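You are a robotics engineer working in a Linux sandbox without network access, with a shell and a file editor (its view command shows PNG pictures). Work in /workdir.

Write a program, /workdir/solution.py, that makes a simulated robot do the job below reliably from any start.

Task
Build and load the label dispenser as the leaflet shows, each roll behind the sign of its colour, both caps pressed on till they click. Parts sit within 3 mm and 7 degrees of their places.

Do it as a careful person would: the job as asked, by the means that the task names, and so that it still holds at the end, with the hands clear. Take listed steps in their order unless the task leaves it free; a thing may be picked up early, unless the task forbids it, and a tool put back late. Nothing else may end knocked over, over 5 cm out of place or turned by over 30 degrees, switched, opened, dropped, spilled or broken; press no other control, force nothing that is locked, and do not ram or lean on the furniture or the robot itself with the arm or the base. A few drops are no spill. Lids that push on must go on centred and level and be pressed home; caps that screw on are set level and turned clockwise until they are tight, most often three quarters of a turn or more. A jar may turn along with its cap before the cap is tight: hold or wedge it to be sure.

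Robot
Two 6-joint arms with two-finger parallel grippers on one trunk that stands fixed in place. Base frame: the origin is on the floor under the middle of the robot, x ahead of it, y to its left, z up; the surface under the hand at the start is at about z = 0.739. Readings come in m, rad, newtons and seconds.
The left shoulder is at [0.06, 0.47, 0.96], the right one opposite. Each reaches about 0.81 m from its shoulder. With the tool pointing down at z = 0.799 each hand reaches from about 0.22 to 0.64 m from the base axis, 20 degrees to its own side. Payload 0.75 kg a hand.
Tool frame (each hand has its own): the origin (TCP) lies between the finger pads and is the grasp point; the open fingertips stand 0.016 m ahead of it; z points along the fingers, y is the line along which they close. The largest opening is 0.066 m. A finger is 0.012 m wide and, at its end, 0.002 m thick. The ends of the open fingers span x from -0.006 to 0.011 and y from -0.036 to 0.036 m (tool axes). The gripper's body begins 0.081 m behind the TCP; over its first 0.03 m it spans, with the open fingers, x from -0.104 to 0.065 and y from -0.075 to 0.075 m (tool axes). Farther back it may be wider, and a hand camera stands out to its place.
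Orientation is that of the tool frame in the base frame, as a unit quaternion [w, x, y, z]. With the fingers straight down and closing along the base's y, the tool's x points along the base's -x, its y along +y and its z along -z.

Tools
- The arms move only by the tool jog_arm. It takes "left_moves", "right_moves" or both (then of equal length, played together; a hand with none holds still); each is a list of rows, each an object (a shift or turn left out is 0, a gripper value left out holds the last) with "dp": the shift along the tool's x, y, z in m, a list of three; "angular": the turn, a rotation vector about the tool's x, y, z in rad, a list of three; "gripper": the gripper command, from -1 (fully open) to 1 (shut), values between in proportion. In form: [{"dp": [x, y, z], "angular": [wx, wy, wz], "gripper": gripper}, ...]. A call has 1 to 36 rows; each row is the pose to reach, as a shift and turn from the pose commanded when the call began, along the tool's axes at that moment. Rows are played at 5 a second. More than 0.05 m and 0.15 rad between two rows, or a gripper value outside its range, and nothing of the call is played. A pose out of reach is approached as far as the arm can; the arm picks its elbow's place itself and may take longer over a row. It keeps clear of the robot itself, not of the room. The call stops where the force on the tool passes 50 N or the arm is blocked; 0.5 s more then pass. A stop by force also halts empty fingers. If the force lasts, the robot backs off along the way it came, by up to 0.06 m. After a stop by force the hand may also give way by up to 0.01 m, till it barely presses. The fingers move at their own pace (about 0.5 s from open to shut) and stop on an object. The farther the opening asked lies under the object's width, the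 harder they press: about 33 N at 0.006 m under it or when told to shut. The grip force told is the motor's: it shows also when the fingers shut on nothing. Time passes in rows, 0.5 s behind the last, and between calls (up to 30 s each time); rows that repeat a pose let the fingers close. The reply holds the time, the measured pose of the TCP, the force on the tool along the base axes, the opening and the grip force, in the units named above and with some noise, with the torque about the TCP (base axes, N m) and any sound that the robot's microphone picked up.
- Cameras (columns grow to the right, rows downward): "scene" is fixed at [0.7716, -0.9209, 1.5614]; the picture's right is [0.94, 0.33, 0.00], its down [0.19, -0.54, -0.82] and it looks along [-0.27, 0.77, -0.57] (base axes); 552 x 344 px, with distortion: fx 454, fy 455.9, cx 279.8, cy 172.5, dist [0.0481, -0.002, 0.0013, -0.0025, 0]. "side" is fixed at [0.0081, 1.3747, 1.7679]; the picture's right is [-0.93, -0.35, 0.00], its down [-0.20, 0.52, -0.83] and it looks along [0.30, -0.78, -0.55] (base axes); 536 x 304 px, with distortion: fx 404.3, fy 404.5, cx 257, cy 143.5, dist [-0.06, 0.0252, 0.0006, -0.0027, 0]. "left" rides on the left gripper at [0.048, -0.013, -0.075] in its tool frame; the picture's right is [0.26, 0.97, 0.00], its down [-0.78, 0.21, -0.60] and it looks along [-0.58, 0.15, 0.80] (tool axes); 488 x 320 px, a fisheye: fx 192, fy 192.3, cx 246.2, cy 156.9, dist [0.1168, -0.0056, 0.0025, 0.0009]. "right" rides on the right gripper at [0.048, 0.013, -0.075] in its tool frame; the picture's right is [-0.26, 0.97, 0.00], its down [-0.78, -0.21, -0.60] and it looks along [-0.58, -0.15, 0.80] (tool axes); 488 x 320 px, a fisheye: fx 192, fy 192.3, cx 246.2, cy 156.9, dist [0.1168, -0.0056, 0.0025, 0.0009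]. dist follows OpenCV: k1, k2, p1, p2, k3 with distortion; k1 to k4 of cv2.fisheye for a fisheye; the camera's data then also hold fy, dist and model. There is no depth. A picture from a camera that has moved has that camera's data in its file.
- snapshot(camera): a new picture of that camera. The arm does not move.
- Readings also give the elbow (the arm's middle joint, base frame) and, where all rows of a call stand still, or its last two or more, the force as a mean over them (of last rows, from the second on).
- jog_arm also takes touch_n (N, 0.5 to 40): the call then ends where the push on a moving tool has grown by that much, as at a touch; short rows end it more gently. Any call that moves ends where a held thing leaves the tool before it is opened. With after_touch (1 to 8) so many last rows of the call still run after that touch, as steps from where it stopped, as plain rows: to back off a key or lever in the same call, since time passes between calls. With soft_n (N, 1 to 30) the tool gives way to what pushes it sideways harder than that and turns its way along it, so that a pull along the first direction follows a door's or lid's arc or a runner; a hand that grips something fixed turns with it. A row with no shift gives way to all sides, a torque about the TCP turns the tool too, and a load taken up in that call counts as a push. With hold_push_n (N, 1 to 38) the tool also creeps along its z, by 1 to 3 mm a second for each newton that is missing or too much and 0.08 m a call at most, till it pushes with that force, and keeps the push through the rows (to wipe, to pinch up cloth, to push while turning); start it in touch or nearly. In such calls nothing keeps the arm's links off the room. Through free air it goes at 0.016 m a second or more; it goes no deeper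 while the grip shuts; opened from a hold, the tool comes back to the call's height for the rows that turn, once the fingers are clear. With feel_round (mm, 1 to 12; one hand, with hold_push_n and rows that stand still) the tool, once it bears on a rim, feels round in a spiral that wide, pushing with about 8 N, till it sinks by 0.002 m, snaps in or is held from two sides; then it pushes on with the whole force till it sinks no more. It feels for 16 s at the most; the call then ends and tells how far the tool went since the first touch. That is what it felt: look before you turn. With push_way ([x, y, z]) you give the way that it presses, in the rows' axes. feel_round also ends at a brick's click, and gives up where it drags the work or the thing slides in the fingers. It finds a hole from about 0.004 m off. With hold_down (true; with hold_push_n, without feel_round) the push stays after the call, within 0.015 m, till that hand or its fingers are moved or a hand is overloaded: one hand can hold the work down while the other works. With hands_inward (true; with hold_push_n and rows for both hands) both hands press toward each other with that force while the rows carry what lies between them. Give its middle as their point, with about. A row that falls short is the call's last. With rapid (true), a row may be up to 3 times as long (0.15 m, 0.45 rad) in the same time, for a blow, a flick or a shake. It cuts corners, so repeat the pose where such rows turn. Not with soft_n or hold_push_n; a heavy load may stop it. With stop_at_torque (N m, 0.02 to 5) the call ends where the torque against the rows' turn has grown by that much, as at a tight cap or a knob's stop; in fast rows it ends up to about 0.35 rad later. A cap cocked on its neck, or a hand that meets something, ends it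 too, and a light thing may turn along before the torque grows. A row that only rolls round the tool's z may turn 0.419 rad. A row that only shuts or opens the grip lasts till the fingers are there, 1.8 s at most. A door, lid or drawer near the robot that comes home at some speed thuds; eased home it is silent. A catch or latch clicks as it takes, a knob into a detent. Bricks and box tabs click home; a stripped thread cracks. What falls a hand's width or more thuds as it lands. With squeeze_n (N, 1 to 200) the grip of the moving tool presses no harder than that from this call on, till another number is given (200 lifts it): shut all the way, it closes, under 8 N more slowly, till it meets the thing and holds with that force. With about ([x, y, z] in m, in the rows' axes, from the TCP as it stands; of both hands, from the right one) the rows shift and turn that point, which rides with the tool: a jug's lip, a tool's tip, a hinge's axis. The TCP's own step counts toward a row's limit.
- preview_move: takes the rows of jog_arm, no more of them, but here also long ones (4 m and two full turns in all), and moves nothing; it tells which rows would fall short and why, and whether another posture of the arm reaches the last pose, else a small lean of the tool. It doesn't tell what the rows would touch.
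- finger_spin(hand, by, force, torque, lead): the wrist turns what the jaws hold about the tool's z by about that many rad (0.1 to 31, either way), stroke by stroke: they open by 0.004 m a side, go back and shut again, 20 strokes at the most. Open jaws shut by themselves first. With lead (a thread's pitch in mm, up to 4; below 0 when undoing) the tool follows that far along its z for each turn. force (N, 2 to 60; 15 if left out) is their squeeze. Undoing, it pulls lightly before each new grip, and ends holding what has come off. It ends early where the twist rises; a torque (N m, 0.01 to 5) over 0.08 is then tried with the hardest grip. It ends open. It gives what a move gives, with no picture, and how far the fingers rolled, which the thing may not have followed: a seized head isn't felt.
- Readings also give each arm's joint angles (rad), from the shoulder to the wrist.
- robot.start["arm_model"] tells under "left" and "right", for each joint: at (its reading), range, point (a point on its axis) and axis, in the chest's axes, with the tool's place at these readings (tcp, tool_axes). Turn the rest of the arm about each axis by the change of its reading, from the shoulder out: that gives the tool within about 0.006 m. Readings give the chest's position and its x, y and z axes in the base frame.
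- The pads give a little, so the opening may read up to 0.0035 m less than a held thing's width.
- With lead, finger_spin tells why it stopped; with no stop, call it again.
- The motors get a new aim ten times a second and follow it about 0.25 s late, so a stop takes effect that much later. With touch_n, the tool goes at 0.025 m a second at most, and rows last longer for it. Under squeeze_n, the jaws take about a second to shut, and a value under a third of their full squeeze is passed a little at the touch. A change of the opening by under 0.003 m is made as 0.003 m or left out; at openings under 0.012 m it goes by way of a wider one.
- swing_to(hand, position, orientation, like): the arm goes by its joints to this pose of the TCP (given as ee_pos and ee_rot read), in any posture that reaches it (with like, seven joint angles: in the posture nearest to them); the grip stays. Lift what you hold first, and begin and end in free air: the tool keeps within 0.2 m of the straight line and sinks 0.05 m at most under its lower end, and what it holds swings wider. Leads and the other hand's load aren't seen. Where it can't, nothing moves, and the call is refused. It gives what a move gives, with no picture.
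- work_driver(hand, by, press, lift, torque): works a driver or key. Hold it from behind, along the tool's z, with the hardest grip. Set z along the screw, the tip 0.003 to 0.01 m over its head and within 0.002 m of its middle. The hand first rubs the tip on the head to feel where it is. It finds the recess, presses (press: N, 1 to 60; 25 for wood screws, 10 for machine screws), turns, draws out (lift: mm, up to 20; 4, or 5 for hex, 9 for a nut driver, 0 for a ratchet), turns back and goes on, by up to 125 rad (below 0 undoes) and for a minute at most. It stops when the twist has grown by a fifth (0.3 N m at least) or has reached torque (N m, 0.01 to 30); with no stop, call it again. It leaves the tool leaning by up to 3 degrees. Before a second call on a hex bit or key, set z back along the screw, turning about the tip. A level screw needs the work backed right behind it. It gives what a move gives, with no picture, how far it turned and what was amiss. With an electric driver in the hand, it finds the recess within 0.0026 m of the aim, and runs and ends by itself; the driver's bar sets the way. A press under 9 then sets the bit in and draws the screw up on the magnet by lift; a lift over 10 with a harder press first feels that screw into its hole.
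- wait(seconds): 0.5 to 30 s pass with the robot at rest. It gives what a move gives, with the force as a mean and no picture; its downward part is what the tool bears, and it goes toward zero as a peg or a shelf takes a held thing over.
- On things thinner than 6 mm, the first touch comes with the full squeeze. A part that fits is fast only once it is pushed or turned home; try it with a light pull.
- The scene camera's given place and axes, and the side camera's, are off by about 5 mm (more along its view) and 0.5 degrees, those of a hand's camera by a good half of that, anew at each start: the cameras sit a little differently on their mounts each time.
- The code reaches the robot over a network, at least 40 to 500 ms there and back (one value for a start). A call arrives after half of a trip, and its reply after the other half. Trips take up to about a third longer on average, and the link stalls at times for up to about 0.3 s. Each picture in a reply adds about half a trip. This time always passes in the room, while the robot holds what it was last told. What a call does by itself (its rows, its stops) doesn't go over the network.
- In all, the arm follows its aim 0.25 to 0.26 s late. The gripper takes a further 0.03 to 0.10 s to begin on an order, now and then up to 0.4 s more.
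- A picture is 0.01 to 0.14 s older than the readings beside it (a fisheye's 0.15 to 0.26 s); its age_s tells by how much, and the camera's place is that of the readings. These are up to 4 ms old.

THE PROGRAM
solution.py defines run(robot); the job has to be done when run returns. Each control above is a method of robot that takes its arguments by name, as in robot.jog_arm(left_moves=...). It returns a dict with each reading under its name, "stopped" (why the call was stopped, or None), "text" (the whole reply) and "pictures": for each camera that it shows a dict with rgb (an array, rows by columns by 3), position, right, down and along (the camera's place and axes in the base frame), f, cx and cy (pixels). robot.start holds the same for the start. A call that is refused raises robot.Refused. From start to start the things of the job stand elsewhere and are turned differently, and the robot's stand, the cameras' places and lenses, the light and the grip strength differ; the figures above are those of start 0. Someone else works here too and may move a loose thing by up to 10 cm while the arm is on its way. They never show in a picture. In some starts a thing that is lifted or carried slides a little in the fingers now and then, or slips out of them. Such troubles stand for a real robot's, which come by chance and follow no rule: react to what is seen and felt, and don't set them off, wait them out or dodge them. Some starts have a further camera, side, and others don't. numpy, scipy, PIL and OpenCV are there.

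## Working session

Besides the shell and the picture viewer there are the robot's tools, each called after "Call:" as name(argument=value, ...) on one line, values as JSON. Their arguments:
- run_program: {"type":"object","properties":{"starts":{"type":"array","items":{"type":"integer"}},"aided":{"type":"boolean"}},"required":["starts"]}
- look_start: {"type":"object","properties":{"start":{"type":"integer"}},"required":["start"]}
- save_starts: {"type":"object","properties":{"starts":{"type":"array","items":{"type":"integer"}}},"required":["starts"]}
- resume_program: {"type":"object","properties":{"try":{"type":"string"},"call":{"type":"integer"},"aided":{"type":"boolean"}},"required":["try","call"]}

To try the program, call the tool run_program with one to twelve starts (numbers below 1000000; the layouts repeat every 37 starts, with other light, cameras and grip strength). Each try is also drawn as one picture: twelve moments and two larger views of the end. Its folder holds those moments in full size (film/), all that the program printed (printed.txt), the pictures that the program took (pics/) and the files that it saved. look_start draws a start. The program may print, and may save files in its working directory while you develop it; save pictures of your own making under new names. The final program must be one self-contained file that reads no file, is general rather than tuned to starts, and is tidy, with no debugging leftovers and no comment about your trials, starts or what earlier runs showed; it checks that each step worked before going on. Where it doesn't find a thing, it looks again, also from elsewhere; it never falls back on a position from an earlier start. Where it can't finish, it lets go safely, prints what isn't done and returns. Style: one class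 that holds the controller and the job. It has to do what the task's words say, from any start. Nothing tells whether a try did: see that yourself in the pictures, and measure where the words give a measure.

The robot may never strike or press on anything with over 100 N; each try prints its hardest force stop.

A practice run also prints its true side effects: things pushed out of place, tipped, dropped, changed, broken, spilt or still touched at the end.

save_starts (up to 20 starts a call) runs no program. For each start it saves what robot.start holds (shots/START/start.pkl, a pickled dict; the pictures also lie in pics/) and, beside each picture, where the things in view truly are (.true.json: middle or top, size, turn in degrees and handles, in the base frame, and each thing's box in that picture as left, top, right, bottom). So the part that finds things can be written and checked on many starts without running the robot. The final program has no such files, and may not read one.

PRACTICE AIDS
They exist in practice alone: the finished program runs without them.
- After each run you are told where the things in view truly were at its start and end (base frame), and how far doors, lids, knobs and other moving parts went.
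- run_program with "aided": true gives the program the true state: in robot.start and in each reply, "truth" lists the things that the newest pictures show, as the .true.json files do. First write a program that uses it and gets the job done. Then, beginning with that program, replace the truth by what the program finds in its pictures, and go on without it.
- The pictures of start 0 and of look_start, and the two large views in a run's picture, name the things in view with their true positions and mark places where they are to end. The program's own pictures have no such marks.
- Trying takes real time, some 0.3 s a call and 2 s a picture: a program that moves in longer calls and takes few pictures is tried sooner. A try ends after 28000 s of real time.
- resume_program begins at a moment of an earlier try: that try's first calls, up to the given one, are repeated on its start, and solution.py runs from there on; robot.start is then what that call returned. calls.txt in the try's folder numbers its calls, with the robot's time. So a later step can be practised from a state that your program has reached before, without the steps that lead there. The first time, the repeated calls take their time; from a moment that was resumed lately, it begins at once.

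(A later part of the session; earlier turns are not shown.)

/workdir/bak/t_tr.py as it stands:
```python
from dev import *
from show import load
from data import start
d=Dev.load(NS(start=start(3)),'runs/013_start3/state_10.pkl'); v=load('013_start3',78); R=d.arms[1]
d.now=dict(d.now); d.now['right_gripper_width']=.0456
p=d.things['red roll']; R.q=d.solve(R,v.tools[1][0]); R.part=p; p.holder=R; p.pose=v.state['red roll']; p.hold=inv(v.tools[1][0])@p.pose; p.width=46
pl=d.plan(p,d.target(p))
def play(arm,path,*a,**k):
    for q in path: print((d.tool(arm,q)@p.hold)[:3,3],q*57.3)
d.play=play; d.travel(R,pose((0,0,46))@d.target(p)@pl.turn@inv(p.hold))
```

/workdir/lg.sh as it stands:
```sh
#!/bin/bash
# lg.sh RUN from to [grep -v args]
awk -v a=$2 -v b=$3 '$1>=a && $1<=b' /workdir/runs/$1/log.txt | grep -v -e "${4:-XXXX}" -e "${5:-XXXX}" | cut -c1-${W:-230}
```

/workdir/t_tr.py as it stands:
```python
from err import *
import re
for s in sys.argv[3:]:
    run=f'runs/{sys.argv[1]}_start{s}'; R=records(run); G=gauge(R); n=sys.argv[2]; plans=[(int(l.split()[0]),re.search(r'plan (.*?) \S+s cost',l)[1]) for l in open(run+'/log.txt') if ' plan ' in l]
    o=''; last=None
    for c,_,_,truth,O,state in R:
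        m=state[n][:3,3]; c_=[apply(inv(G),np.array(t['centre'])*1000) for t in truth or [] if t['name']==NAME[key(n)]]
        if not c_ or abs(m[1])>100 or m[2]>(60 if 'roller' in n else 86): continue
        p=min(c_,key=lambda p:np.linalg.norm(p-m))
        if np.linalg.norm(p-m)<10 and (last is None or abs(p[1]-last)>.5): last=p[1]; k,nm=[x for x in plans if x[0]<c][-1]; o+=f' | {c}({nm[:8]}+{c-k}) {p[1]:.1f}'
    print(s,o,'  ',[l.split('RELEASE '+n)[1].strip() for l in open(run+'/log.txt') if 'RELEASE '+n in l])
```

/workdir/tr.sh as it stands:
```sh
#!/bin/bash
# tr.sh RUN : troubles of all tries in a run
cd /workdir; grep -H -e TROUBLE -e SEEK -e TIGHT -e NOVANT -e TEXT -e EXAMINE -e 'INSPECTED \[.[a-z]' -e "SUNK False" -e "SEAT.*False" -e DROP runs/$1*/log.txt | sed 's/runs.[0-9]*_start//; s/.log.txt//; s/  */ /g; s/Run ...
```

Call:
run_program(starts=[1001,1002,1003,1004,1005,1006,1007,1008,1009,1010,1011,1012], aided=true)

```text
start 1001: the program ran to its end; ended at 1609 s after 611 calls; force stops 0; side effects: none; picture: runs/030_start1001/film.png
truly, at the start (base frame, m): divider plate middle [0.549, 0.319, 0.772], turned -86.0 degrees; divider plate middle [0.552, 0.274, 0.772], turned -86.0 degrees; divider plate middle [0.555, 0.229, 0.772], turned -86.0 degrees; divider plate middle [0.558, 0.184, 0.772], turned -86.0 degrees; roller middle [0.381, 0.241, 0.761], turned -86.0 degrees; roller middle [0.437, 0.245, 0.761], turned -86.0 degrees; sticker roll middle [0.596, -0.272, 0.779], turned -86.0 degrees; lane sign middle [0.495, -0.353, 0.762], turned -86.0 degrees; sticker roll middle [0.601, -0.356, 0.779], turned -86.0 degrees; lane sign middle [0.486, -0.203, 0.762], turned -86.0 degrees; sticker roll middle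 [0.59, -0.187, 0.779], turned -86.0 degrees; lane sign middle [0.491, -0.278, 0.762], turned -86.0 degrees; guide bar middle [0.39, -0.019, 0.759], turned -86.0 degrees; push cap middle [0.392, -0.202, 0.754], turned 68.0 degrees; push cap middle [0.398, -0.281, 0.754], turned 99.0 degrees; dispenser kit board middle [0.495, -0.012, 0.747], turned -86.0 degrees
truly, at the end (base frame, m): divider plate middle [0.553, 0.082, 0.778], turned -86.0 degrees; divider plate middle [0.556, 0.022, 0.778], turned -86.0 degrees; divider plate middle [0.56, -0.038, 0.778], turned 94.0 degrees; divider plate middle [0.564, -0.098, 0.778], turned 94.0 degrees; roller middle [0.585, -0.007, 0.796], turned -86.0 degrees; roller middle [0.532, -0.011, 0.796], turned -86.0 degrees; sticker roll middle [0.555, 0.052, 0.826], turned -86.0 degrees; lane sign middle [0.466, 0.046, 0.793], turned -87.0 degrees; sticker roll middle [0.558, -0.005, 0.826], turned -86.0 degrees; lane sign middle [0.47, -0.013, 0.793], turned -86.0 degrees; sticker roll middle [0.562, -0.067, 0.826], turned -86.0 degrees; lane sign middle [0.475, -0.073, 0.793], turned -86.0 degrees; guide bar middle [0.47, -0.014, 0.779], turned -86.0 degrees; push cap middle [0.465, 0.084, 0.794], turned -35.0 degrees; push cap middle [0.477, -0.111, 0.794], turned -137.0 degrees
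The dispenser is built and loaded.

start 1002: the program ran to its end; ended at 1279 s after 565 calls; force stops 0; side effects: none; picture: runs/030_start1002/film.png
truly, at the start (base frame, m): divider plate middle [0.493, 0.259, 0.783], turned -94.0 degrees; divider plate middle [0.489, 0.214, 0.783], turned -94.0 degrees; divider plate middle [0.486, 0.169, 0.783], turned -94.0 degrees; divider plate middle [0.483, 0.124, 0.783], turned -94.0 degrees; roller middle [0.315, 0.204, 0.772], turned -94.0 degrees; roller middle [0.371, 0.2, 0.772], turned -94.0 degrees; sticker roll middle [0.46, -0.333, 0.791], turned -94.0 degrees; lane sign middle [0.35, -0.4, 0.773], turned -94.0 degrees; sticker roll middle [0.454, -0.418, 0.791], turned -94.0 degrees; lane sign middle [0.361, -0.251, 0.773], turned -94.0 degrees; sticker roll middle [0.466, -0.248, 0.791], turned -94.0 degrees; lane sign middle [0.356, -0.326, 0.773], turned -94.0 degrees; guide bar middle [0.29, -0.055, 0.77], turned -94.0 degrees; push cap middle [0.281, -0.255, 0.765], turned -94.0 degrees; push cap middle [0.276, -0.325, 0.765], turned -94.0 degrees; dispenser base middle [0.434, -0.066, 0.78], turned -94.0 degrees
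truly, at the end (base frame, m): divider plate middle [0.465, 0.023, 0.789], turned -94.0 degrees; divider plate middle [0.461, -0.037, 0.789], turned -94.0 degrees; divider plate middle [0.457, -0.097, 0.789], turned 86.0 degrees; divider plate middle [0.453, -0.157, 0.789], turned 86.0 degrees; roller middle [0.485, -0.068, 0.807], turned -94.0 degrees; roller middle [0.432, -0.066, 0.807], turned -94.0 degrees; sticker roll middle [0.463, -0.008, 0.837], turned -94.0 degrees; lane sign middle [0.376, 0.0, 0.804], turned -94.0 degrees; sticker roll middle [0.459, -0.068, 0.838], turned -94.0 degrees; lane sign middle [0.372, -0.06, 0.804], turned -94.0 degrees; sticker roll middle [0.454, -0.128, 0.838], turned -94.0 degrees; lane sign middle [0.368, -0.119, 0.804], turned -94.0 degrees; guide bar middle [0.371, -0.06, 0.79], turned -94.0 degrees; push cap middle [0.378, 0.037, 0.805], turned -140.0 degrees; push cap middle [0.364, -0.159, 0.805], turned -50.0 degrees
The dispenser is built and loaded.

start 1003: the program ran to its end; ended at 1800 s after 624 calls; force stops 0; side effects: none; picture: runs/030_start1003/film.png
truly, at the start (base frame, m): divider plate middle [0.596, 0.218, 0.772], turned -93.0 degrees; divider plate middle [0.593, 0.173, 0.772], turned -93.0 degrees; divider plate middle [0.591, 0.128, 0.772], turned -93.0 degrees; divider plate middle [0.588, 0.083, 0.772], turned -93.0 degrees; roller middle [0.419, 0.161, 0.761], turned -93.0 degrees; roller middle [0.475, 0.158, 0.761], turned -93.0 degrees; sticker roll middle [0.571, -0.374, 0.779], turned -93.0 degrees; lane sign middle [0.461, -0.443, 0.762], turned -93.0 degrees; sticker roll middle [0.566, -0.459, 0.779], turned -93.0 degrees; lane sign middle [0.47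, -0.293, 0.762], turned -93.0 degrees; sticker roll middle [0.576, -0.289, 0.779], turned -93.0 degrees; lane sign middle [0.466, -0.368, 0.762], turned -93.0 degrees; guide bar middle [0.397, -0.098, 0.759], turned -93.0 degrees; push cap middle [0.39, -0.298, 0.754], turned -93.0 degrees; push cap middle [0.378, -0.357, 0.754], turned 11.0 degrees; dispenser base middle [0.541, -0.107, 0.769], turned -93.0 degrees
truly, at the end (base frame, m): divider plate middle [0.571, -0.018, 0.778], turned 87.0 degrees; divider plate middle [0.567, -0.078, 0.778], turned 87.0 degrees; divider plate middle [0.563, -0.139, 0.778], turned 87.0 degrees; divider plate middle [0.56, -0.198, 0.778], turned 87.0 degrees; roller middle [0.592, -0.11, 0.796], turned -93.0 degrees; roller middle [0.539, -0.106, 0.796], turned -93.0 degrees; sticker roll middle [0.569, -0.048, 0.826], turned -93.0 degrees; lane sign middle [0.48, -0.044, 0.793], turned -94.0 degrees; sticker roll middle [0.565, -0.109, 0.826], turned -93.0 degrees; lane sign middle [0.477, -0.104, 0.793], turned -93.0 degrees; sticker roll middle [0.562, -0.168, 0.826], turned -93.0 degrees; lane sign middle [0.473, -0.164, 0.793], turned -94.0 degrees; guide bar middle [0.477, -0.103, 0.779], turned -93.0 degrees; push cap middle [0.483, -0.005, 0.794], turned 24.0 degrees; push cap middle [0.472, -0.201, 0.794], turned 29.0 degrees
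The dispenser is built and loaded.

start 1004: the program ran to its end; ended at 1222 s after 551 calls; force stops 0; side effects: none; picture: runs/030_start1004/film.png
truly, at the start (base frame, m): divider plate middle [0.467, 0.318, 0.786], turned -89.0 degrees; divider plate middle [0.467, 0.273, 0.786], turned -89.0 degrees; divider plate middle [0.468, 0.228, 0.786], turned -89.0 degrees; divider plate middle [0.469, 0.183, 0.786], turned -89.0 degrees; roller middle [0.295, 0.247, 0.774], turned -89.0 degrees; roller middle [0.351, 0.248, 0.774], turned -89.0 degrees; sticker roll middle [0.488, -0.274, 0.793], turned -89.0 degrees; lane sign middle [0.384, -0.351, 0.776], turned -89.0 degrees; sticker roll middle [0.49, -0.359, 0.793], turned -89.0 degrees; lane sign middle [0.382, -0.202, 0.776], turned -89.0 degrees; sticker roll middle [0.486, -0.189, 0.793], turned -89.0 degrees; lane sign middle [0.383, -0.276, 0.776], turned -89.0 degrees; guide bar middle [0.293, -0.013, 0.772], turned -89.0 degrees; push cap middle [0.292, -0.193, 0.767], turned -99.0 degrees; push cap middle [0.303, -0.283, 0.767], turned -89.0 degrees; dispenser base middle [0.438, -0.01, 0.783], turned -89.0 degrees
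truly, at the end (base frame, m): divider plate middle [0.46, 0.08, 0.792], turned -89.0 degrees; divider plate middle [0.461, 0.02, 0.792], turned -89.0 degrees; divider plate middle [0.462, -0.04, 0.792], turned -89.0 degrees; divider plate middle [0.464, -0.1, 0.792], turned 91.0 degrees; roller middle [0.488, -0.009, 0.809], turned -89.0 degrees; roller middle [0.435, -0.009, 0.809], turned -89.0 degrees; sticker roll middle [0.46, 0.05, 0.84], turned -89.0 degrees; lane sign middle [0.373, 0.049, 0.807], turned -89.0 degrees; sticker roll middle [0.462, -0.009, 0.84], turned -89.0 degrees; lane sign middle [0.373, -0.011, 0.807], turned -89.0 degrees; sticker roll middle [0.463, -0.069, 0.84], turned -89.0 degrees; lane sign middle [0.374, -0.072, 0.807], turned -89.0 degrees; guide bar middle [0.373, -0.012, 0.792], turned -89.0 degrees; push cap middle [0.372, 0.086, 0.807], turned -150.0 degrees; push cap middle [0.376, -0.11, 0.807], turned 136.0 degrees; red t-shirt middle [0.659, 0.502, 0.783], its own corners (two of the hem, then the upper outer ends) [[0.592, 0.508, 0.752], [0.653, 0.502, 0.752], [0.695, 0.413, 0.753], [0.601, 0.563, 0.751]], the middle of its top edge [0.762, 0.481, 0.752], 19% lying open
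The dispenser is built and loaded.

start 1005: the program ran to its end; ended at 1570 s after 632 calls; force stops 0; side effects: none; picture: runs/030_start1005/film.png
truly, at the start (base frame, m): divider plate middle [0.609, 0.342, 0.789], turned -90.0 degrees; divider plate middle [0.608, 0.297, 0.789], turned -90.0 degrees; divider plate middle [0.608, 0.252, 0.789], turned -90.0 degrees; divider plate middle [0.608, 0.207, 0.789], turned -90.0 degrees; roller middle [0.435, 0.275, 0.778], turned -90.0 degrees; roller middle [0.491, 0.275, 0.778], turned -90.0 degrees; sticker roll middle [0.615, -0.251, 0.796], turned -90.0 degrees; lane sign middle [0.509, -0.325, 0.779], turned -90.0 degrees; sticker roll middle [0.614, -0.336, 0.796], turned -90.0 degrees; lane sign middle [0.51, -0.175, 0.779], turned -90.0 degrees; sticker roll middle [0.615, -0.166, 0.796], turned -90.0 degrees; lane sign middle [0.51, -0.25, 0.779], turned -90.0 degrees; guide bar middle [0.426, 0.015, 0.776], turned -90.0 degrees; push cap middle [0.43, -0.185, 0.771], turned -90.0 degrees; push cap middle [0.43, -0.255, 0.771], turned -90.0 degrees; dispenser kit board middle [0.531, 0.015, 0.764], turned -90.0 degrees
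truly, at the end (base frame, m): divider plate middle [0.596, 0.104, 0.795], turned -90.0 degrees; divider plate middle [0.596, 0.044, 0.795], turned -90.0 degrees; divider plate middle [0.595, -0.016, 0.795], turned 90.0 degrees; divider plate middle [0.595, -0.076, 0.795], turned 90.0 degrees; roller middle [0.622, 0.013, 0.813], turned -90.0 degrees; roller middle [0.569, 0.013, 0.813], turned -90.0 degrees; sticker roll middle [0.596, 0.075, 0.843], turned -90.0 degrees; lane sign middle [0.507, 0.074, 0.81], turned -91.0 degrees; sticker roll middle [0.595, 0.014, 0.843], turned -90.0 degrees; lane sign middle [0.507, 0.014, 0.81], turned -91.0 degrees; sticker roll middle [0.595, -0.045, 0.843], turned -90.0 degrees; lane sign middle [0.506, -0.047, 0.81], turned -90.0 degrees; guide bar middle [0.507, 0.014, 0.796], turned -90.0 degrees; push cap middle [0.508, 0.113, 0.811], turned 15.0 degrees; push cap middle [0.507, -0.083, 0.811], turned 57.0 degrees
The dispenser is built and loaded.

start 1006: the program ran to its end; ended at 1334 s after 603 calls; force stops 0; side effects: none; picture: runs/030_start1006/film.png
truly, at the start (base frame, m): divider plate middle [0.518, 0.362, 0.784], turned -87.0 degrees; divider plate middle [0.521, 0.317, 0.784], turned -87.0 degrees; divider plate middle [0.523, 0.272, 0.784], turned -87.0 degrees; divider plate middle [0.525, 0.227, 0.784], turned -87.0 degrees; roller middle [0.349, 0.286, 0.772], turned -87.0 degrees; roller middle [0.405, 0.289, 0.772], turned -87.0 degrees; sticker roll middle [0.558, -0.229, 0.791], turned -87.0 degrees; lane sign middle [0.457, -0.309, 0.774], turned -87.0 degrees; sticker roll middle [0.562, -0.314, 0.791], turned -87.0 degrees; lane sign middle [0.449, -0.159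, 0.774], turned -87.0 degrees; sticker roll middle [0.554, -0.144, 0.791], turned -87.0 degrees; lane sign middle [0.453, -0.234, 0.774], turned -87.0 degrees; guide bar middle [0.355, 0.026, 0.77], turned -87.0 degrees; push cap middle [0.37, -0.173, 0.765], turned -87.0 degrees; push cap middle [0.374, -0.243, 0.765], turned -87.0 degrees; dispenser kit board middle [0.46, 0.031, 0.758], turned -87.0 degrees
truly, at the end (base frame, m): divider plate middle [0.519, 0.124, 0.79], turned -87.0 degrees; divider plate middle [0.522, 0.065, 0.79], turned -87.0 degrees; divider plate middle [0.525, 0.005, 0.79], turned -87.0 degrees; divider plate middle [0.528, -0.055, 0.79], turned 93.0 degrees; roller middle [0.551, 0.035, 0.807], turned -87.0 degrees; roller middle [0.497, 0.033, 0.807], turned -87.0 degrees; sticker roll middle [0.52, 0.094, 0.838], turned -87.0 degrees; lane sign middle [0.434, 0.09, 0.805], turned -87.0 degrees; sticker roll middle [0.523, 0.037, 0.838], turned -87.0 degrees; lane sign middle [0.437, 0.031, 0.805], turned -87.0 degrees; sticker roll middle [0.527, -0.024, 0.838], turned -87.0 degrees; lane sign middle [0.439, -0.03, 0.805], turned -87.0 degrees; guide bar middle [0.436, 0.03, 0.79], turned -87.0 degrees; push cap middle [0.431, 0.128, 0.805], turned -146.0 degrees; push cap middle [0.441, -0.068, 0.805], turned -41.0 degrees
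The dispenser is built and loaded.

start 1007: the program ran to its end; ended at 1421 s after 649 calls; force stops 0; side effects: none; picture: runs/030_start1007/film.png
truly, at the start (base frame, m): divider plate middle [0.481, 0.305, 0.773], turned -92.0 degrees; divider plate middle [0.48, 0.26, 0.773], turned -92.0 degrees; divider plate middle [0.478, 0.215, 0.773], turned -92.0 degrees; divider plate middle [0.477, 0.17, 0.773], turned -92.0 degrees; roller middle [0.306, 0.243, 0.761], turned -92.0 degrees; roller middle [0.362, 0.242, 0.761], turned -92.0 degrees; sticker roll middle [0.472, -0.287, 0.78], turned -92.0 degrees; lane sign middle [0.364, -0.359, 0.763], turned -92.0 degrees; sticker roll middle [0.469, -0.372, 0.78], turned -92.0 degrees; lane sign middle [0.369, -0.209, 0.763], turned -92.0 degrees; sticker roll middle [0.475, -0.202, 0.78], turned -92.0 degrees; lane sign middle [0.367, -0.284, 0.763], turned -92.0 degrees; guide bar middle [0.291, -0.016, 0.759], turned -92.0 degrees; push cap middle [0.289, -0.216, 0.754], turned -92.0 degrees; push cap middle [0.287, -0.286, 0.754], turned -92.0 degrees; dispenser kit board middle [0.396, -0.02, 0.747], turned -92.0 degrees
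truly, at the end (base frame, m): divider plate middle [0.463, 0.069, 0.779], turned -92.0 degrees; divider plate middle [0.461, 0.008, 0.779], turned -92.0 degrees; divider plate middle [0.459, -0.051, 0.779], turned -92.0 degrees; divider plate middle [0.456, -0.111, 0.779], turned 88.0 degrees; roller middle [0.486, -0.022, 0.796], turned -92.0 degrees; roller middle [0.433, -0.02, 0.796], turned -92.0 degrees; sticker roll middle [0.462, 0.04, 0.827], turned -92.0 degrees; lane sign middle [0.374, 0.041, 0.794], turned -92.0 degrees; sticker roll middle [0.46, -0.02, 0.827], turned -92.0 degrees; lane sign middle [0.372, -0.018, 0.794], turned -92.0 degrees; sticker roll middle [0.458, -0.081, 0.827], turned -92.0 degrees; lane sign middle [0.37, -0.078, 0.794], turned -92.0 degrees; guide bar middle [0.372, -0.018, 0.779], turned -92.0 degrees; push cap middle [0.375, 0.079, 0.795], turned 42.0 degrees; push cap middle [0.369, -0.117, 0.795], turned -77.0 degrees; red t-shirt middle [0.683, 0.48, 0.77], its own corners (two of the hem, then the upper outer ends) [[0.616, 0.488, 0.739], [0.677, 0.48, 0.739], [0.715, 0.388, 0.74], [0.628, 0.544, 0.738]], the middle of its top edge [0.785, 0.453, 0.739], 19% lying open
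The dispenser is built and loaded.

start 1008: the program ran to its end; ended at 1469 s after 573 calls; force stops 0; side effects: none; picture: runs/030_start1008/film.png
truly, at the start (base frame, m): divider plate middle [0.513, 0.353, 0.785], turned -91.0 degrees; divider plate middle [0.512, 0.308, 0.785], turned -91.0 degrees; divider plate middle [0.511, 0.263, 0.785], turned -91.0 degrees; divider plate middle [0.511, 0.218, 0.785], turned -91.0 degrees; roller middle [0.339, 0.288, 0.774], turned -91.0 degrees; roller middle [0.395, 0.287, 0.774], turned -91.0 degrees; sticker roll middle [0.514, -0.24, 0.793], turned -91.0 degrees; lane sign middle [0.408, -0.313, 0.775], turned -91.0 degrees; sticker roll middle [0.514, -0.344, 0.793], turned -91.0 degrees; lane sign middle [0.411, -0.163, 0.775], turned -91.0 degrees; sticker roll middle [0.516, -0.155, 0.793], turned -91.0 degrees; lane sign middle [0.409, -0.238, 0.775], turned -91.0 degrees; guide bar middle [0.328, 0.028, 0.772], turned -91.0 degrees; push cap middle [0.33, -0.172, 0.767], turned -91.0 degrees; push cap middle [0.329, -0.242, 0.767], turned -91.0 degrees; dispenser base middle [0.473, 0.026, 0.782], turned -91.0 degrees
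truly, at the end (base frame, m): divider plate middle [0.498, 0.116, 0.791], turned -91.0 degrees; divider plate middle [0.497, 0.056, 0.791], turned -91.0 degrees; divider plate middle [0.496, -0.005, 0.791], turned -91.0 degrees; divider plate middle [0.496, -0.064, 0.791], turned 89.0 degrees; roller middle [0.524, 0.025, 0.809], turned -91.0 degrees; roller middle [0.47, 0.026, 0.809], turned -91.0 degrees; sticker roll middle [0.498, 0.086, 0.84], turned -91.0 degrees; lane sign middle [0.411, 0.088, 0.806], turned -91.0 degrees; sticker roll middle [0.497, 0.025, 0.839], turned -91.0 degrees; lane sign middle [0.41, 0.027, 0.806], turned -91.0 degrees; sticker roll middle [0.496, -0.035, 0.84], turned -91.0 degrees; lane sign middle [0.409, -0.032, 0.806], turned -91.0 degrees; guide bar middle [0.409, 0.028, 0.792], turned -91.0 degrees; push cap middle [0.411, 0.125, 0.807], turned 89.0 degrees; push cap middle [0.408, -0.071, 0.807], turned -91.0 degrees
The dispenser is built and loaded.

start 1009: the program ran to its end; ended at 1487 s after 575 calls; force stops 0; side effects: none; picture: runs/030_start1009/film.png
truly, at the start (base frame, m): divider plate middle [0.548, 0.328, 0.787], turned -97.0 degrees; divider plate middle [0.542, 0.283, 0.787], turned -97.0 degrees; divider plate middle [0.537, 0.239, 0.787], turned -97.0 degrees; divider plate middle [0.532, 0.194, 0.787], turned -97.0 degrees; roller middle [0.368, 0.281, 0.775], turned -97.0 degrees; roller middle [0.424, 0.275, 0.775], turned -97.0 degrees; sticker roll middle [0.489, -0.262, 0.794], turned -97.0 degrees; lane sign middle [0.376, -0.324, 0.777], turned -97.0 degrees; sticker roll middle [0.479, -0.346, 0.794], turned -97.0 degrees; lane sign middle [0.393, -0.175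, 0.777], turned -97.0 degrees; sticker roll middle [0.499, -0.177, 0.794], turned -97.0 degrees; lane sign middle [0.385, -0.249, 0.777], turned -97.0 degrees; guide bar middle [0.331, 0.024, 0.773], turned -97.0 degrees; push cap middle [0.313, -0.176, 0.768], turned -97.0 degrees; push cap middle [0.305, -0.245, 0.768], turned -97.0 degrees; dispenser base middle [0.475, 0.007, 0.784], turned -97.0 degrees
truly, at the end (base frame, m): divider plate middle [0.509, 0.093, 0.793], turned -97.0 degrees; divider plate middle [0.502, 0.034, 0.793], turned -97.0 degrees; divider plate middle [0.495, -0.026, 0.793], turned -97.0 degrees; divider plate middle [0.488, -0.085, 0.793], turned 83.0 degrees; roller middle [0.525, 0.001, 0.81], turned -97.0 degrees; roller middle [0.472, 0.009, 0.81], turned -97.0 degrees; sticker roll middle [0.506, 0.063, 0.841], turned -97.0 degrees; lane sign middle [0.418, 0.074, 0.808], turned -97.0 degrees; sticker roll middle [0.499, 0.004, 0.841], turned -97.0 degrees; lane sign middle [0.411, 0.014, 0.808], turned -96.0 degrees; sticker roll middle [0.491, -0.057, 0.841], turned -97.0 degrees; lane sign middle [0.405, -0.045, 0.808], turned -97.0 degrees; guide bar middle [0.411, 0.014, 0.793], turned -96.0 degrees; push cap middle [0.423, 0.112, 0.808], turned -110.0 degrees; push cap middle [0.4, -0.083, 0.808], turned 84.0 degrees
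The dispenser is built and loaded.

start 1010: the program ran to its end; ended at 1360 s after 572 calls; force stops 0; side effects: none; picture: runs/030_start1010/film.png
truly, at the start (base frame, m): divider plate middle [0.52, 0.289, 0.775], turned -91.0 degrees; divider plate middle [0.52, 0.244, 0.775], turned -91.0 degrees; divider plate middle [0.519, 0.199, 0.775], turned -91.0 degrees; divider plate middle [0.518, 0.154, 0.775], turned -91.0 degrees; roller middle [0.346, 0.224, 0.763], turned -91.0 degrees; roller middle [0.402, 0.223, 0.763], turned -91.0 degrees; sticker roll middle [0.522, -0.304, 0.782], turned -91.0 degrees; lane sign middle [0.415, -0.377, 0.765], turned -91.0 degrees; sticker roll middle [0.52, -0.389, 0.782], turned -91.0 degrees; lane sign middle [0.418, -0.227, 0.765], turned -91.0 degrees; sticker roll middle [0.523, -0.219, 0.782], turned -91.0 degrees; lane sign middle [0.417, -0.302, 0.765], turned -91.0 degrees; guide bar middle [0.335, -0.036, 0.761], turned -91.0 degrees; push cap middle [0.338, -0.236, 0.756], turned -91.0 degrees; push cap middle [0.336, -0.306, 0.756], turned -91.0 degrees; dispenser base middle [0.48, -0.038, 0.772], turned -91.0 degrees
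truly, at the end (base frame, m): divider plate middle [0.505, 0.052, 0.781], turned -91.0 degrees; divider plate middle [0.504, -0.009, 0.781], turned -91.0 degrees; divider plate middle [0.504, -0.068, 0.781], turned 89.0 degrees; divider plate middle [0.503, -0.129, 0.781], turned 89.0 degrees; roller middle [0.531, -0.039, 0.798], turned -91.0 degrees; roller middle [0.477, -0.038, 0.798], turned -91.0 degrees; sticker roll middle [0.505, 0.021, 0.829], turned -91.0 degrees; lane sign middle [0.418, 0.022, 0.796], turned -91.0 degrees; sticker roll middle [0.504, -0.039, 0.829], turned -91.0 degrees; lane sign middle [0.417, -0.037, 0.796], turned -91.0 degrees; sticker roll middle [0.503, -0.1, 0.829], turned -91.0 degrees; lane sign middle [0.415, -0.098, 0.796], turned -91.0 degrees; guide bar middle [0.416, -0.038, 0.781], turned -91.0 degrees; push cap middle [0.418, 0.061, 0.796], turned 73.0 degrees; push cap middle [0.415, -0.135, 0.796], turned 134.0 degrees
The dispenser is built and loaded.

start 1011: the program ran to its end; ended at 1526 s after 627 calls; force stops 0; side effects: none; picture: runs/030_start1011/film.png
truly, at the start (base frame, m): divider plate middle [0.495, 0.435, 0.775], turned -83.0 degrees; divider plate middle [0.501, 0.39, 0.775], turned -83.0 degrees; divider plate middle [0.506, 0.345, 0.775], turned -83.0 degrees; divider plate middle [0.511, 0.301, 0.775], turned -83.0 degrees; roller middle [0.332, 0.347, 0.763], turned -83.0 degrees; roller middle [0.387, 0.354, 0.763], turned -83.0 degrees; sticker roll middle [0.576, -0.152, 0.782], turned -83.0 degrees; lane sign middle [0.48, -0.239, 0.765], turned -83.0 degrees; sticker roll middle [0.586, -0.237, 0.782], turned -83.0 degrees; lane sign middle [0.462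, -0.09, 0.765], turned -83.0 degrees; sticker roll middle [0.565, -0.068, 0.782], turned -83.0 degrees; lane sign middle [0.471, -0.165, 0.765], turned -83.0 degrees; guide bar middle [0.355, 0.088, 0.761], turned -83.0 degrees; push cap middle [0.384, -0.11, 0.756], turned -83.0 degrees; push cap middle [0.373, -0.179, 0.756], turned 43.0 degrees; dispenser kit board middle [0.46, 0.101, 0.749], turned -83.0 degrees
truly, at the end (base frame, m): divider plate middle [0.512, 0.198, 0.781], turned -83.0 degrees; divider plate middle [0.519, 0.138, 0.781], turned -83.0 degrees; divider plate middle [0.527, 0.078, 0.781], turned -83.0 degrees; divider plate middle [0.534, 0.019, 0.781], turned -83.0 degrees; roller middle [0.549, 0.112, 0.798], turned -83.0 degrees; roller middle [0.496, 0.105, 0.798], turned -83.0 degrees; sticker roll middle [0.516, 0.169, 0.829], turned -83.0 degrees; lane sign middle [0.428, 0.157, 0.796], turned -83.0 degrees; sticker roll middle [0.523, 0.108, 0.829], turned -83.0 degrees; lane sign middle [0.436, 0.098, 0.796], turned -83.0 degrees; sticker roll middle [0.53, 0.05, 0.829], turned -83.0 degrees; lane sign middle [0.442, 0.037, 0.796], turned -83.0 degrees; guide bar middle [0.436, 0.097, 0.781], turned -83.0 degrees; push cap middle [0.424, 0.195, 0.797], turned 82.0 degrees; push cap middle [0.448, 0.0, 0.797], turned -126.0 degrees; dispenser kit board middle [0.46, 0.101, 0.749], turned -83.0 degrees
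The dispenser is built and loaded.

start 1012: the program ran to its end; ended at 1567 s after 571 calls; force stops 0; side effects: none; picture: runs/030_start1012/film.png
truly, at the start (base frame, m): divider plate middle [0.514, 0.26, 0.787], turned -90.0 degrees; divider plate middle [0.514, 0.215, 0.787], turned -90.0 degrees; divider plate middle [0.514, 0.17, 0.787], turned -90.0 degrees; divider plate middle [0.514, 0.125, 0.787], turned -90.0 degrees; roller middle [0.341, 0.192, 0.776], turned -90.0 degrees; roller middle [0.397, 0.192, 0.776], turned -90.0 degrees; sticker roll middle [0.527, -0.332, 0.795], turned -90.0 degrees; lane sign middle [0.422, -0.408, 0.777], turned -90.0 degrees; sticker roll middle [0.527, -0.417, 0.795], turned -90.0 degrees; lane sign middle [0.421, -0.258, 0.777], turned -90.0 degrees; sticker roll middle [0.526, -0.247, 0.795], turned -90.0 degrees; lane sign middle [0.422, -0.333, 0.777], turned -90.0 degrees; guide bar middle [0.335, -0.068, 0.774], turned -90.0 degrees; push cap middle [0.321, -0.26, 0.769], turned 103.0 degrees; push cap middle [0.342, -0.338, 0.769], turned -90.0 degrees; dispenser kit board middle [0.44, -0.068, 0.762], turned -90.0 degrees
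truly, at the end (base frame, m): divider plate middle [0.504, 0.023, 0.793], turned -90.0 degrees; divider plate middle [0.504, -0.038, 0.793], turned -90.0 degrees; divider plate middle [0.505, -0.097, 0.793], turned 90.0 degrees; divider plate middle [0.505, -0.157, 0.793], turned 90.0 degrees; roller middle [0.531, -0.068, 0.811], turned -90.0 degrees; roller middle [0.478, -0.067, 0.811], turned -90.0 degrees; sticker roll middle [0.504, -0.006, 0.841], turned -90.0 degrees; lane sign middle [0.417, -0.007, 0.808], turned -90.0 degrees; sticker roll middle [0.505, -0.067, 0.842], turned -90.0 degrees; lane sign middle [0.418, -0.067, 0.808], turned -90.0 degrees; sticker roll middle [0.505, -0.128, 0.842], turned -90.0 degrees; lane sign middle [0.418, -0.127, 0.808], turned -90.0 degrees; guide bar middle [0.417, -0.067, 0.794], turned -90.0 degrees; push cap middle [0.416, 0.03, 0.809], turned -31.0 degrees; push cap middle [0.417, -0.166, 0.809], turned -45.0 degrees; red t-shirt middle [0.709, 0.442, 0.785], its own corners (two of the hem, then the upper outer ends) [[0.642, 0.448, 0.753], [0.703, 0.442, 0.754], [0.744, 0.352, 0.755], [0.652, 0.504, 0.753]], the middle of its top edge [0.812, 0.419, 0.754], 19% lying open
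The dispenser is built and loaded.
```

```bash
cd /workdir; ./tr.sh 030 | grep -v -e "held False" -e "cap is not where" -e "cap loose True" -e TIGHT; E=1.7 python3 err.py 030 | grep -v '^$' | sed 's/ base.*//' | tr '\n' ' ' | sed 's/030_start/\n/g' | awk 'NF>1'; python3 t_tr.py 030 "yellow roll" 1001 1006 1007 1012
```

```text
1001:0 TEXT blind
1001:608 SEAT yellow roll False 281 0.80 [-0.6 2.5 1.0 | 0 0 -2] 281 0.79 [-0.8 2.6 1.2 | 0 -1 -4]
1003:447 TEXT stopped in row 7 (right hand): the held thing left the tool; the commanded pose is now the measured one
1003:448 TROUBLE ('the red roll slipped out') 
1003:456 SEEK red roll loose True [140, 141] [9.8, 9.0, 9.0] mid [ 86. -266.1 35.2] -3 0 -10]
1006:197 SEAT far roller False 73 0.89 [0.0 2.0 0.0 | 0 0 1] 73 0.91 [-0.9 0.4 1.4 | 0 0 3]
1006:601 SEAT yellow roll False 194 0.82 [-1.2 2.5 0.6 | 0 0 1] 194 0.83 [-1.5 2.6 1.0 | 2 -1 2]
1007:206 SEAT far roller False 75 0.85 [0.1 -2.3 -0.0 | -0 0 -0] 75 0.86 [0.4 -1.7 -0.7 | -0 0 -3]
1007:476 SEAT red roll False 268 0.82 [-0.2 2.1 0.5 | 0 -0 0] 268 0.80 [-0.0 2.2 0.9 | 6 1 3]
1008:0 TEXT blind
1008:353 TROUBLE ('the yellow roll is not where it was') 
1008:358 SEEK yellow roll loose True [113, 114] [19.4, 14.6, 13.9] mid [ 86. -368.9 35. ] 6 58 6]
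1009:568 SEAT divider 4 False 21 0.43 [0.0 -0.0 0.0 | 6 0 0] 21 0.49 [0.2 0.0 3.0 | -4 7 -0]
1010:0 TEXT blind
1011:0 TEXT blind
1011:276 NOVANTAGE right [-209.4 -515.7 237.4] 2.3s
1012:0 TEXT blind
1012:568 SEAT red roll False 156 0.78 [-0.7 2.0 0.7 | 0 -0 2] 156 0.78 [-1.7 1.5 1.5 | -11 0 -7]
1001   yellow roll [ 0.3  3.5 -0.1][-0.7 -0.5  1.1] 
1002   green roll [-0.6 -1.5  0.9][-0.5  0.5 -1. ]  green sign [1.  1.4 0. ][-1.  -0.7  0.1] 
1005   green sign [-1.6 -1.4  0. ][0.2 1.1 0. ] 
1006   yellow roll [-0.8  2.9 -0.1][-0.8  0.1  0.7]  green roll [ 0.1  1.7 -0.1][-1.  -0.5  0.2] 
1007   yellow roll [-0.   1.8 -0.1][-0.8 -0.4  1.2]  red roll [-0.   1.8 -0.1][-0.2 -0.6  0.5] 
1009   near roller [-1.2  1.6 -0.6][0.5 0.  0.5]  green roll [-0.7 -1.7 -0.1][-0.2  0.4  0.1] 
1011   green roll [ 0.3  1.7 -0.1][-0.6  0.4  0.3] 
1012   red roll [-0.7  1.9 -0.1][-0.7  0.5  0.9] 
1001  | 424(yellow r+20) 0.5 | 507(green ro+20) 3.6    ['-0.6 -0.8 -0.4 0.2']
1006  | 424(red roll+4) 1.5 | 503(green ro+24) 2.5    ['0.6 0.6 0.6 2.2']
1007  | 434(yellow r+16) -1.1 | 446(red roll+4) 1.9    ['0.7 1.3 1.3 0.3']
1012  | 391(yellow r+16) 0.5    ['0.5 0.1 -0.2 0.7']
```

```bash
cd /workdir && ./lg.sh 030_start1001 487 515 look sight | cut -c1-260; for n in "yellow roll" "green roll" "red roll" "near roller" "far roller"; do echo $n; python3 err.py 030_start1001 "$n" 488 520 | awk '{printf "%s ", $0} END{print ""}' | sed 's/\] \[[^]]*\]/]/g; s/  */ /g' | cut -c1-400; done;  ./lg.sh 030_start1006 478 504 look sight | cut -c1-260;
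```

```text
487   TOOK green roll w 45.4 slip [-0.4 0.0 -2.3 | -1 2 -2]
487 plan green roll 0.0s cost 3.9 right at [-0.3  0.  25.7] dir [18.9  0.1] cam 87
489   vantage left [-15.4 113.4 148.9] 1.9s
495     settle [-0.2 0.2 -0.4 | -2 0 3]
499   LOWER 14:(-0.2 -0.8 14.0 F3) 11:(-0.3 -1.0 8.7 F2) 7:(0.3 -0.7 8.7 F-3) 4:(-0.5 -2.0 1.3 F2)  -4 5 -1]
501   SUNK True [-0.5 -1.8 2.1 | -4 0 0]
506   RELEASE green roll 0.4 1.1 0.9 2.1
508   SEAT green roll True 211 0.79 [0.6 1.6 0.5 | 0 -0 -0] 211 0.76 [0.8 1.5 1.1 | -1 -2 0]
508 plan red sign 0.0s cost 3.2 right at [  0. -13.  29.] dir [-0.  28.5] cam 89
513     settle [-0.4 -0.5 -1.4 | -2 1 -1]
515     settle [-1.0 -0.4 -0.2 | 0 2 4]
yellow roll
490 [64.6 0.5 81.4] 491 [64.6 0.5 81.4] 493 [64.6 0.5 81.4] 494 [64.6 0.5 81.4] 500 [63.6 0.6 81.4] 501 [63.6 0.6 81.4] 507 [63.8 3.6 81.4] 508 [63.8 3.6 81.4] 512 [63.8 3.6 81.4] 514 [63.8 3.6 81.4] 518 [63.8 3.6 81.4] 
green roll
490 [ 63. -58.5 122.4] 491 [ 63. -58.5 122.4] 493 [ 64. -58.5 105.4] 494 [ 64. -58.5 105.4] 500 [ 63.8 -61.5 81.4] 501 [ 63.8 -61.5 81.4] 507 [ 64. -58.5 81.4] 508 [ 64. -58.5 81.4] 512 [ 64. -58.5 81.4] 514 [ 64. -58.5 81.4] 518 [ 64. -58.5 81.4] 
red roll
490 [64.3 60.7 81.4] 491 [64.3 60.7 81.4] 493 [64.3 60.7 81.4] 494 [64.3 60.7 81.4] 500 [63.3 60.7 81.4] 501 [63.3 60.7 81.4] 507 [64.3 60.7 81.4] 508 [64.3 60.7 81.4] 512 [64.3 60.7 81.4] 514 [64.3 60.7 81.4] 518 [64.3 60.7 81.4] 
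near roller
490 [37.5 -0.8 51.4] 491 [37.5 -0.8 51.4] 493 [37.5 -0.8 51.4] 494 [37.5 -0.8 51.4] 500 [37.5 -0.8 51.4] 501 [37.5 -0.8 51.4] 507 [37.5 -0.8 51.4] 508 [37.5 -0.8 51.4] 512 [37.5 -0.8 51.4] 514 [37.5 -0.8 51.4] 518 [37.5 -0.8 51.4] 
far roller
490 [90.6 -0.1 51.4] 491 [90.6 -0.1 51.4] 493 [90.6 -0.1 51.4] 494 [90.6 -0.1 51.4] 500 [90.6 -0.1 51.4] 501 [90.6 -0.1 51.4] 507 [90.7 0.9 51.4] 508 [90.7 0.9 51.4] 512 [90.7 0.9 51.4] 514 [90.7 0.9 51.4] 518 [90.6 -0.1 51.4] 
479   TOOK green roll w 45.8 slip [0.7 0.1 -2.2 | -0 -3 -1]
479 plan green roll 0.0s cost 4.1 right at [ 0.6  0.1 25.8] dir [19.1 -0.5] cam 87
481   vantage left [ -9.1 110.4 147.7] 2.2s
489     settle [-0.1 -1.4 -0.3 | -5 -0 1] [-1.3 -0.9 -3.3 | -0 10 -6] [0.0 0.0 0.2 | 5 1 -3]
493   LOWER 15:(-0.6 -1.3 11.1 F0) 11:(-0.2 -0.8 9.8 F-6) 7:(0.3 -0.6 8.3 F2) 4:(0.0 -0.7 2.7 F2)  -4 6 -2]
495   SUNK True [0.0 -0.8 2.8 | -5 0 -3]
502   RELEASE green roll -0.3 0.4 0.5 2.5
504   SEAT green roll True 204 0.80 [0.6 1.0 0.5 | -0 -0 -1] 204 0.81 [0.7 0.9 1.0 | 0 -0 -1]
504 plan red sign 0.1s cost 3.2 right at [  0. -13.  29.] dir [-0.  28.5] cam 89
```

```bash
cd /workdir && grep -h "TOOK.* roll " runs/0{19,20,21,22,23,26,30}*/log.txt | awk '{print $10}' | sort -n | awk '{a[NR]=$1} END{print NR; for(i=1;i<=NR;i+=int(NR/12)) printf "%s ",a[i]; print a[NR-3],a[NR-2],a[NR-1],a[NR]}'; grep -H -e "left the tool" -e "held True" -e WIDTH runs/0{19,20,21,22,26,30}*/log.txt | sed 's/runs.//; s/.log.txt//; s/  */ /g' | cut -c1-130; cat t_rel.py
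```

```text
214
-3.9 -2.1 -1.7 -1.3 -1.0 -0.7 -0.5 -0.3 -0.1 0.1 0.4 0.8 1.5 1.9 2.0 2.2 2.5
019_start7:30 TEXT stopped in row 5 (left hand): the held thing left the tool; the commanded pose is now the measured one
019_start7:30 STOPPED stopped in row 5 (left hand): the held thing left the tool; the commanded pose is now the measured one
019_start7:30 WIDTH left 3.9 -> 0.0
019_start7:31 TROUBLE RuntimeError('stopped in row 5 (left hand): the held thing left the tool; the commanded pose is now the meas
020_start21:199 TEXT stopped in row 5 (right hand): the held thing left the tool; the commanded pose is now the measured one
020_start21:199 STOPPED stopped in row 5 (right hand): the held thing left the tool; the commanded pose is now the measured one
020_start21:199 WIDTH right 45.7 -> 0.0
021_start7:193 SEEK far roller held True [62, 63] [9.1, 8.5, 8.3] mid [92.9 7.4 48.9] 60 -517 17]
021_start9:105 TEXT stopped in row 13 (left hand): the held thing left the tool; the commanded pose is now the measured one
021_start9:105 STOPPED stopped in row 13 (left hand): the held thing left the tool; the commanded pose is now the measured one
021_start9:105 WIDTH left 3.9 -> 0.0
022_start11:146 SEEK divider 3 held True [44, 45] [6.2, 5.6, 6.2] mid [64.4 28.4 71.9] 7 8 5]
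022_start29:629 SEEK yellow sign held True [194, 195] [3.8, 3.3, 3.2] mid [-19. 1.1 50. ] -6 -227 3]
022_start32:344 SEEK left cap held True [110, 111] [11.4, 11.3, 11.2] mid [-24.6 99.2 47.2] 4 -1 2619]
022_start36:524 SEEK green roll held True [160, 161] [12.5, 12.5, 12.5] mid [ 63.4 -58.4 82.1] 7 -178 10]
030_start1003:447 TEXT stopped in row 7 (right hand): the held thing left the tool; the commanded pose is now the measured one
030_start1003:447 STOPPED stopped in row 7 (right hand): the held thing left the tool; the commanded pose is now the measured one
030_start1003:447 WIDTH right 45.8 -> 0.0
from err import *
import re
for run in sorted(glob.glob(f'runs/{sys.argv[1]}*')):
    R=records(run); G=gauge(R); L=open(run+'/log.txt').read().split('\n'); by={r[0]:r for r in R}; o=''
    def tru(c,n):
        for k in (c,c-1):
            if k not in by: continue
            m=by[k][5][n][:3,3]; c_=[apply(inv(G),np.array(t['centre'])*1000) for t in by[k][3] or [] if t['name']==NAME[key(n)]]
            if c_:
                p=min(c_,key=lambda p:np.linalg.norm(p-m))
                if np.linalg.norm(p-m)<20: return p[1],m[1]
        return np.nan,np.nan
    sunk=None
    for l in L:
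        if 'SUNK True' in l: sunk=int(l.split()[0])
        m=re.search(r'plan (.*?) \S+s cost \S+ (\w+)',l)
        if m: hand=m[2][0]
        m=re.search(r'SEAT (.*'+sys.argv[2]+r') (True|False)',l)
        if m and sunk:
            n=m[1]; c=int(l.split()[0]); y=[p for nn,_,_,_,p in parts_list() if nn==n][0][1]
            if c-sunk<9:
                a,b=tru(sunk,n); e,_=tru(c,n); o+=f' | {n[:3]} {hand} {b-y:.1f} {a-y:.1f} > {e-y:.1f}'
        if 'SEAT' in l: sunk=None
    print(run[9:],o)
```

```bash
cd /workdir && cat > t_cen.py <<'E'
import sys,glob,re,numpy as np
np.set_printoptions(suppress=True,precision=2,linewidth=200)
for kind in ('roll ','roller '):
    A=[]
    for f in [f for r in sys.argv[1:] for f in glob.glob(f'runs/{r}*/log.txt')]:
        row=None
        for l in open(f):
            if 'SUNK True' in l: s=(int(l.split()[0]),float(l.split('[')[1].split()[1]),float(l.split('[')[1].split()[2]))
            if 'RELEASE' in l and kind in l: row=[s[1],*map(float,l.split()[-4:]),int(l.split()[0])-s[0]-3,s[2]]
            if 'SEAT' in l and row: A.append(row[:5]+[float(l.split('[')[1].split()[1])]+row[5:]); row=None
    A=np.array(A); m=A[:,6]>0
    print(kind,len(A),'cols: sunk centred relaxed opened lifted seat | n z')
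    for nm,B in (('moved',A[m]),('not',A[~m])):
        sg=np.sign(B[:,:1]); print(' ',nm,len(B),'mean',B.mean(0),'signed',(B[:,:6]*sg).mean(0),'rms',np.sqrt((B[:,:6]**2).mean(0)),'step rms',np.diff(B[:,:5],axis=1).std(0),'seat-opened',(B[:,5]-B[:,3]).std().round(2),'z sd',B[:,7].std().round(1))
E
python3 t_cen.py 026 030
```

```text
roll  73 cols: sunk centred relaxed opened lifted seat | n z
  moved 30 mean [-0.03  0.03  0.15  0.24  0.43  0.1   2.03  3.6 ] signed [ 1.31  0.12  0.03  0.09 -0.04  0.09] rms [1.47 0.41 0.62 0.8  1.02 0.89] step rms [1.43 0.34 0.39 0.66] seat-opened 0.72 z sd 1.3
  not 43 mean [-0.03 -0.03 -0.03  0.04  0.23 -0.16  0.    3.57] signed [0.32 0.32 0.3  0.23 0.11 0.29] rms [0.38 0.38 0.55 0.53 0.96 0.69] step rms [0.   0.43 0.36 0.77] seat-opened 0.55 z sd 1.1
roller  52 cols: sunk centred relaxed opened lifted seat | n z
  moved 27 mean [ 1.07  0.04 -0.02  0.06  0.66 -0.09  2.85  4.95] signed [ 1.39  0.04  0.    0.08  0.72 -0.03] rms [1.58 0.41 0.52 0.62 1.43 0.84] step rms [1.18 0.33 0.38 1.14] seat-opened 0.74 z sd 1.6
  not 25 mean [-0.12 -0.12 -0.11 -0.23 -0.08 -0.16  0.    5.82] signed [ 0.32  0.32  0.17  0.24 -0.01  0.17] rms [0.37 0.37 0.68 0.84 1.69 1.12] step rms [0.   0.63 0.46 1.23] seat-opened 0.58 z sd 1.1
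```

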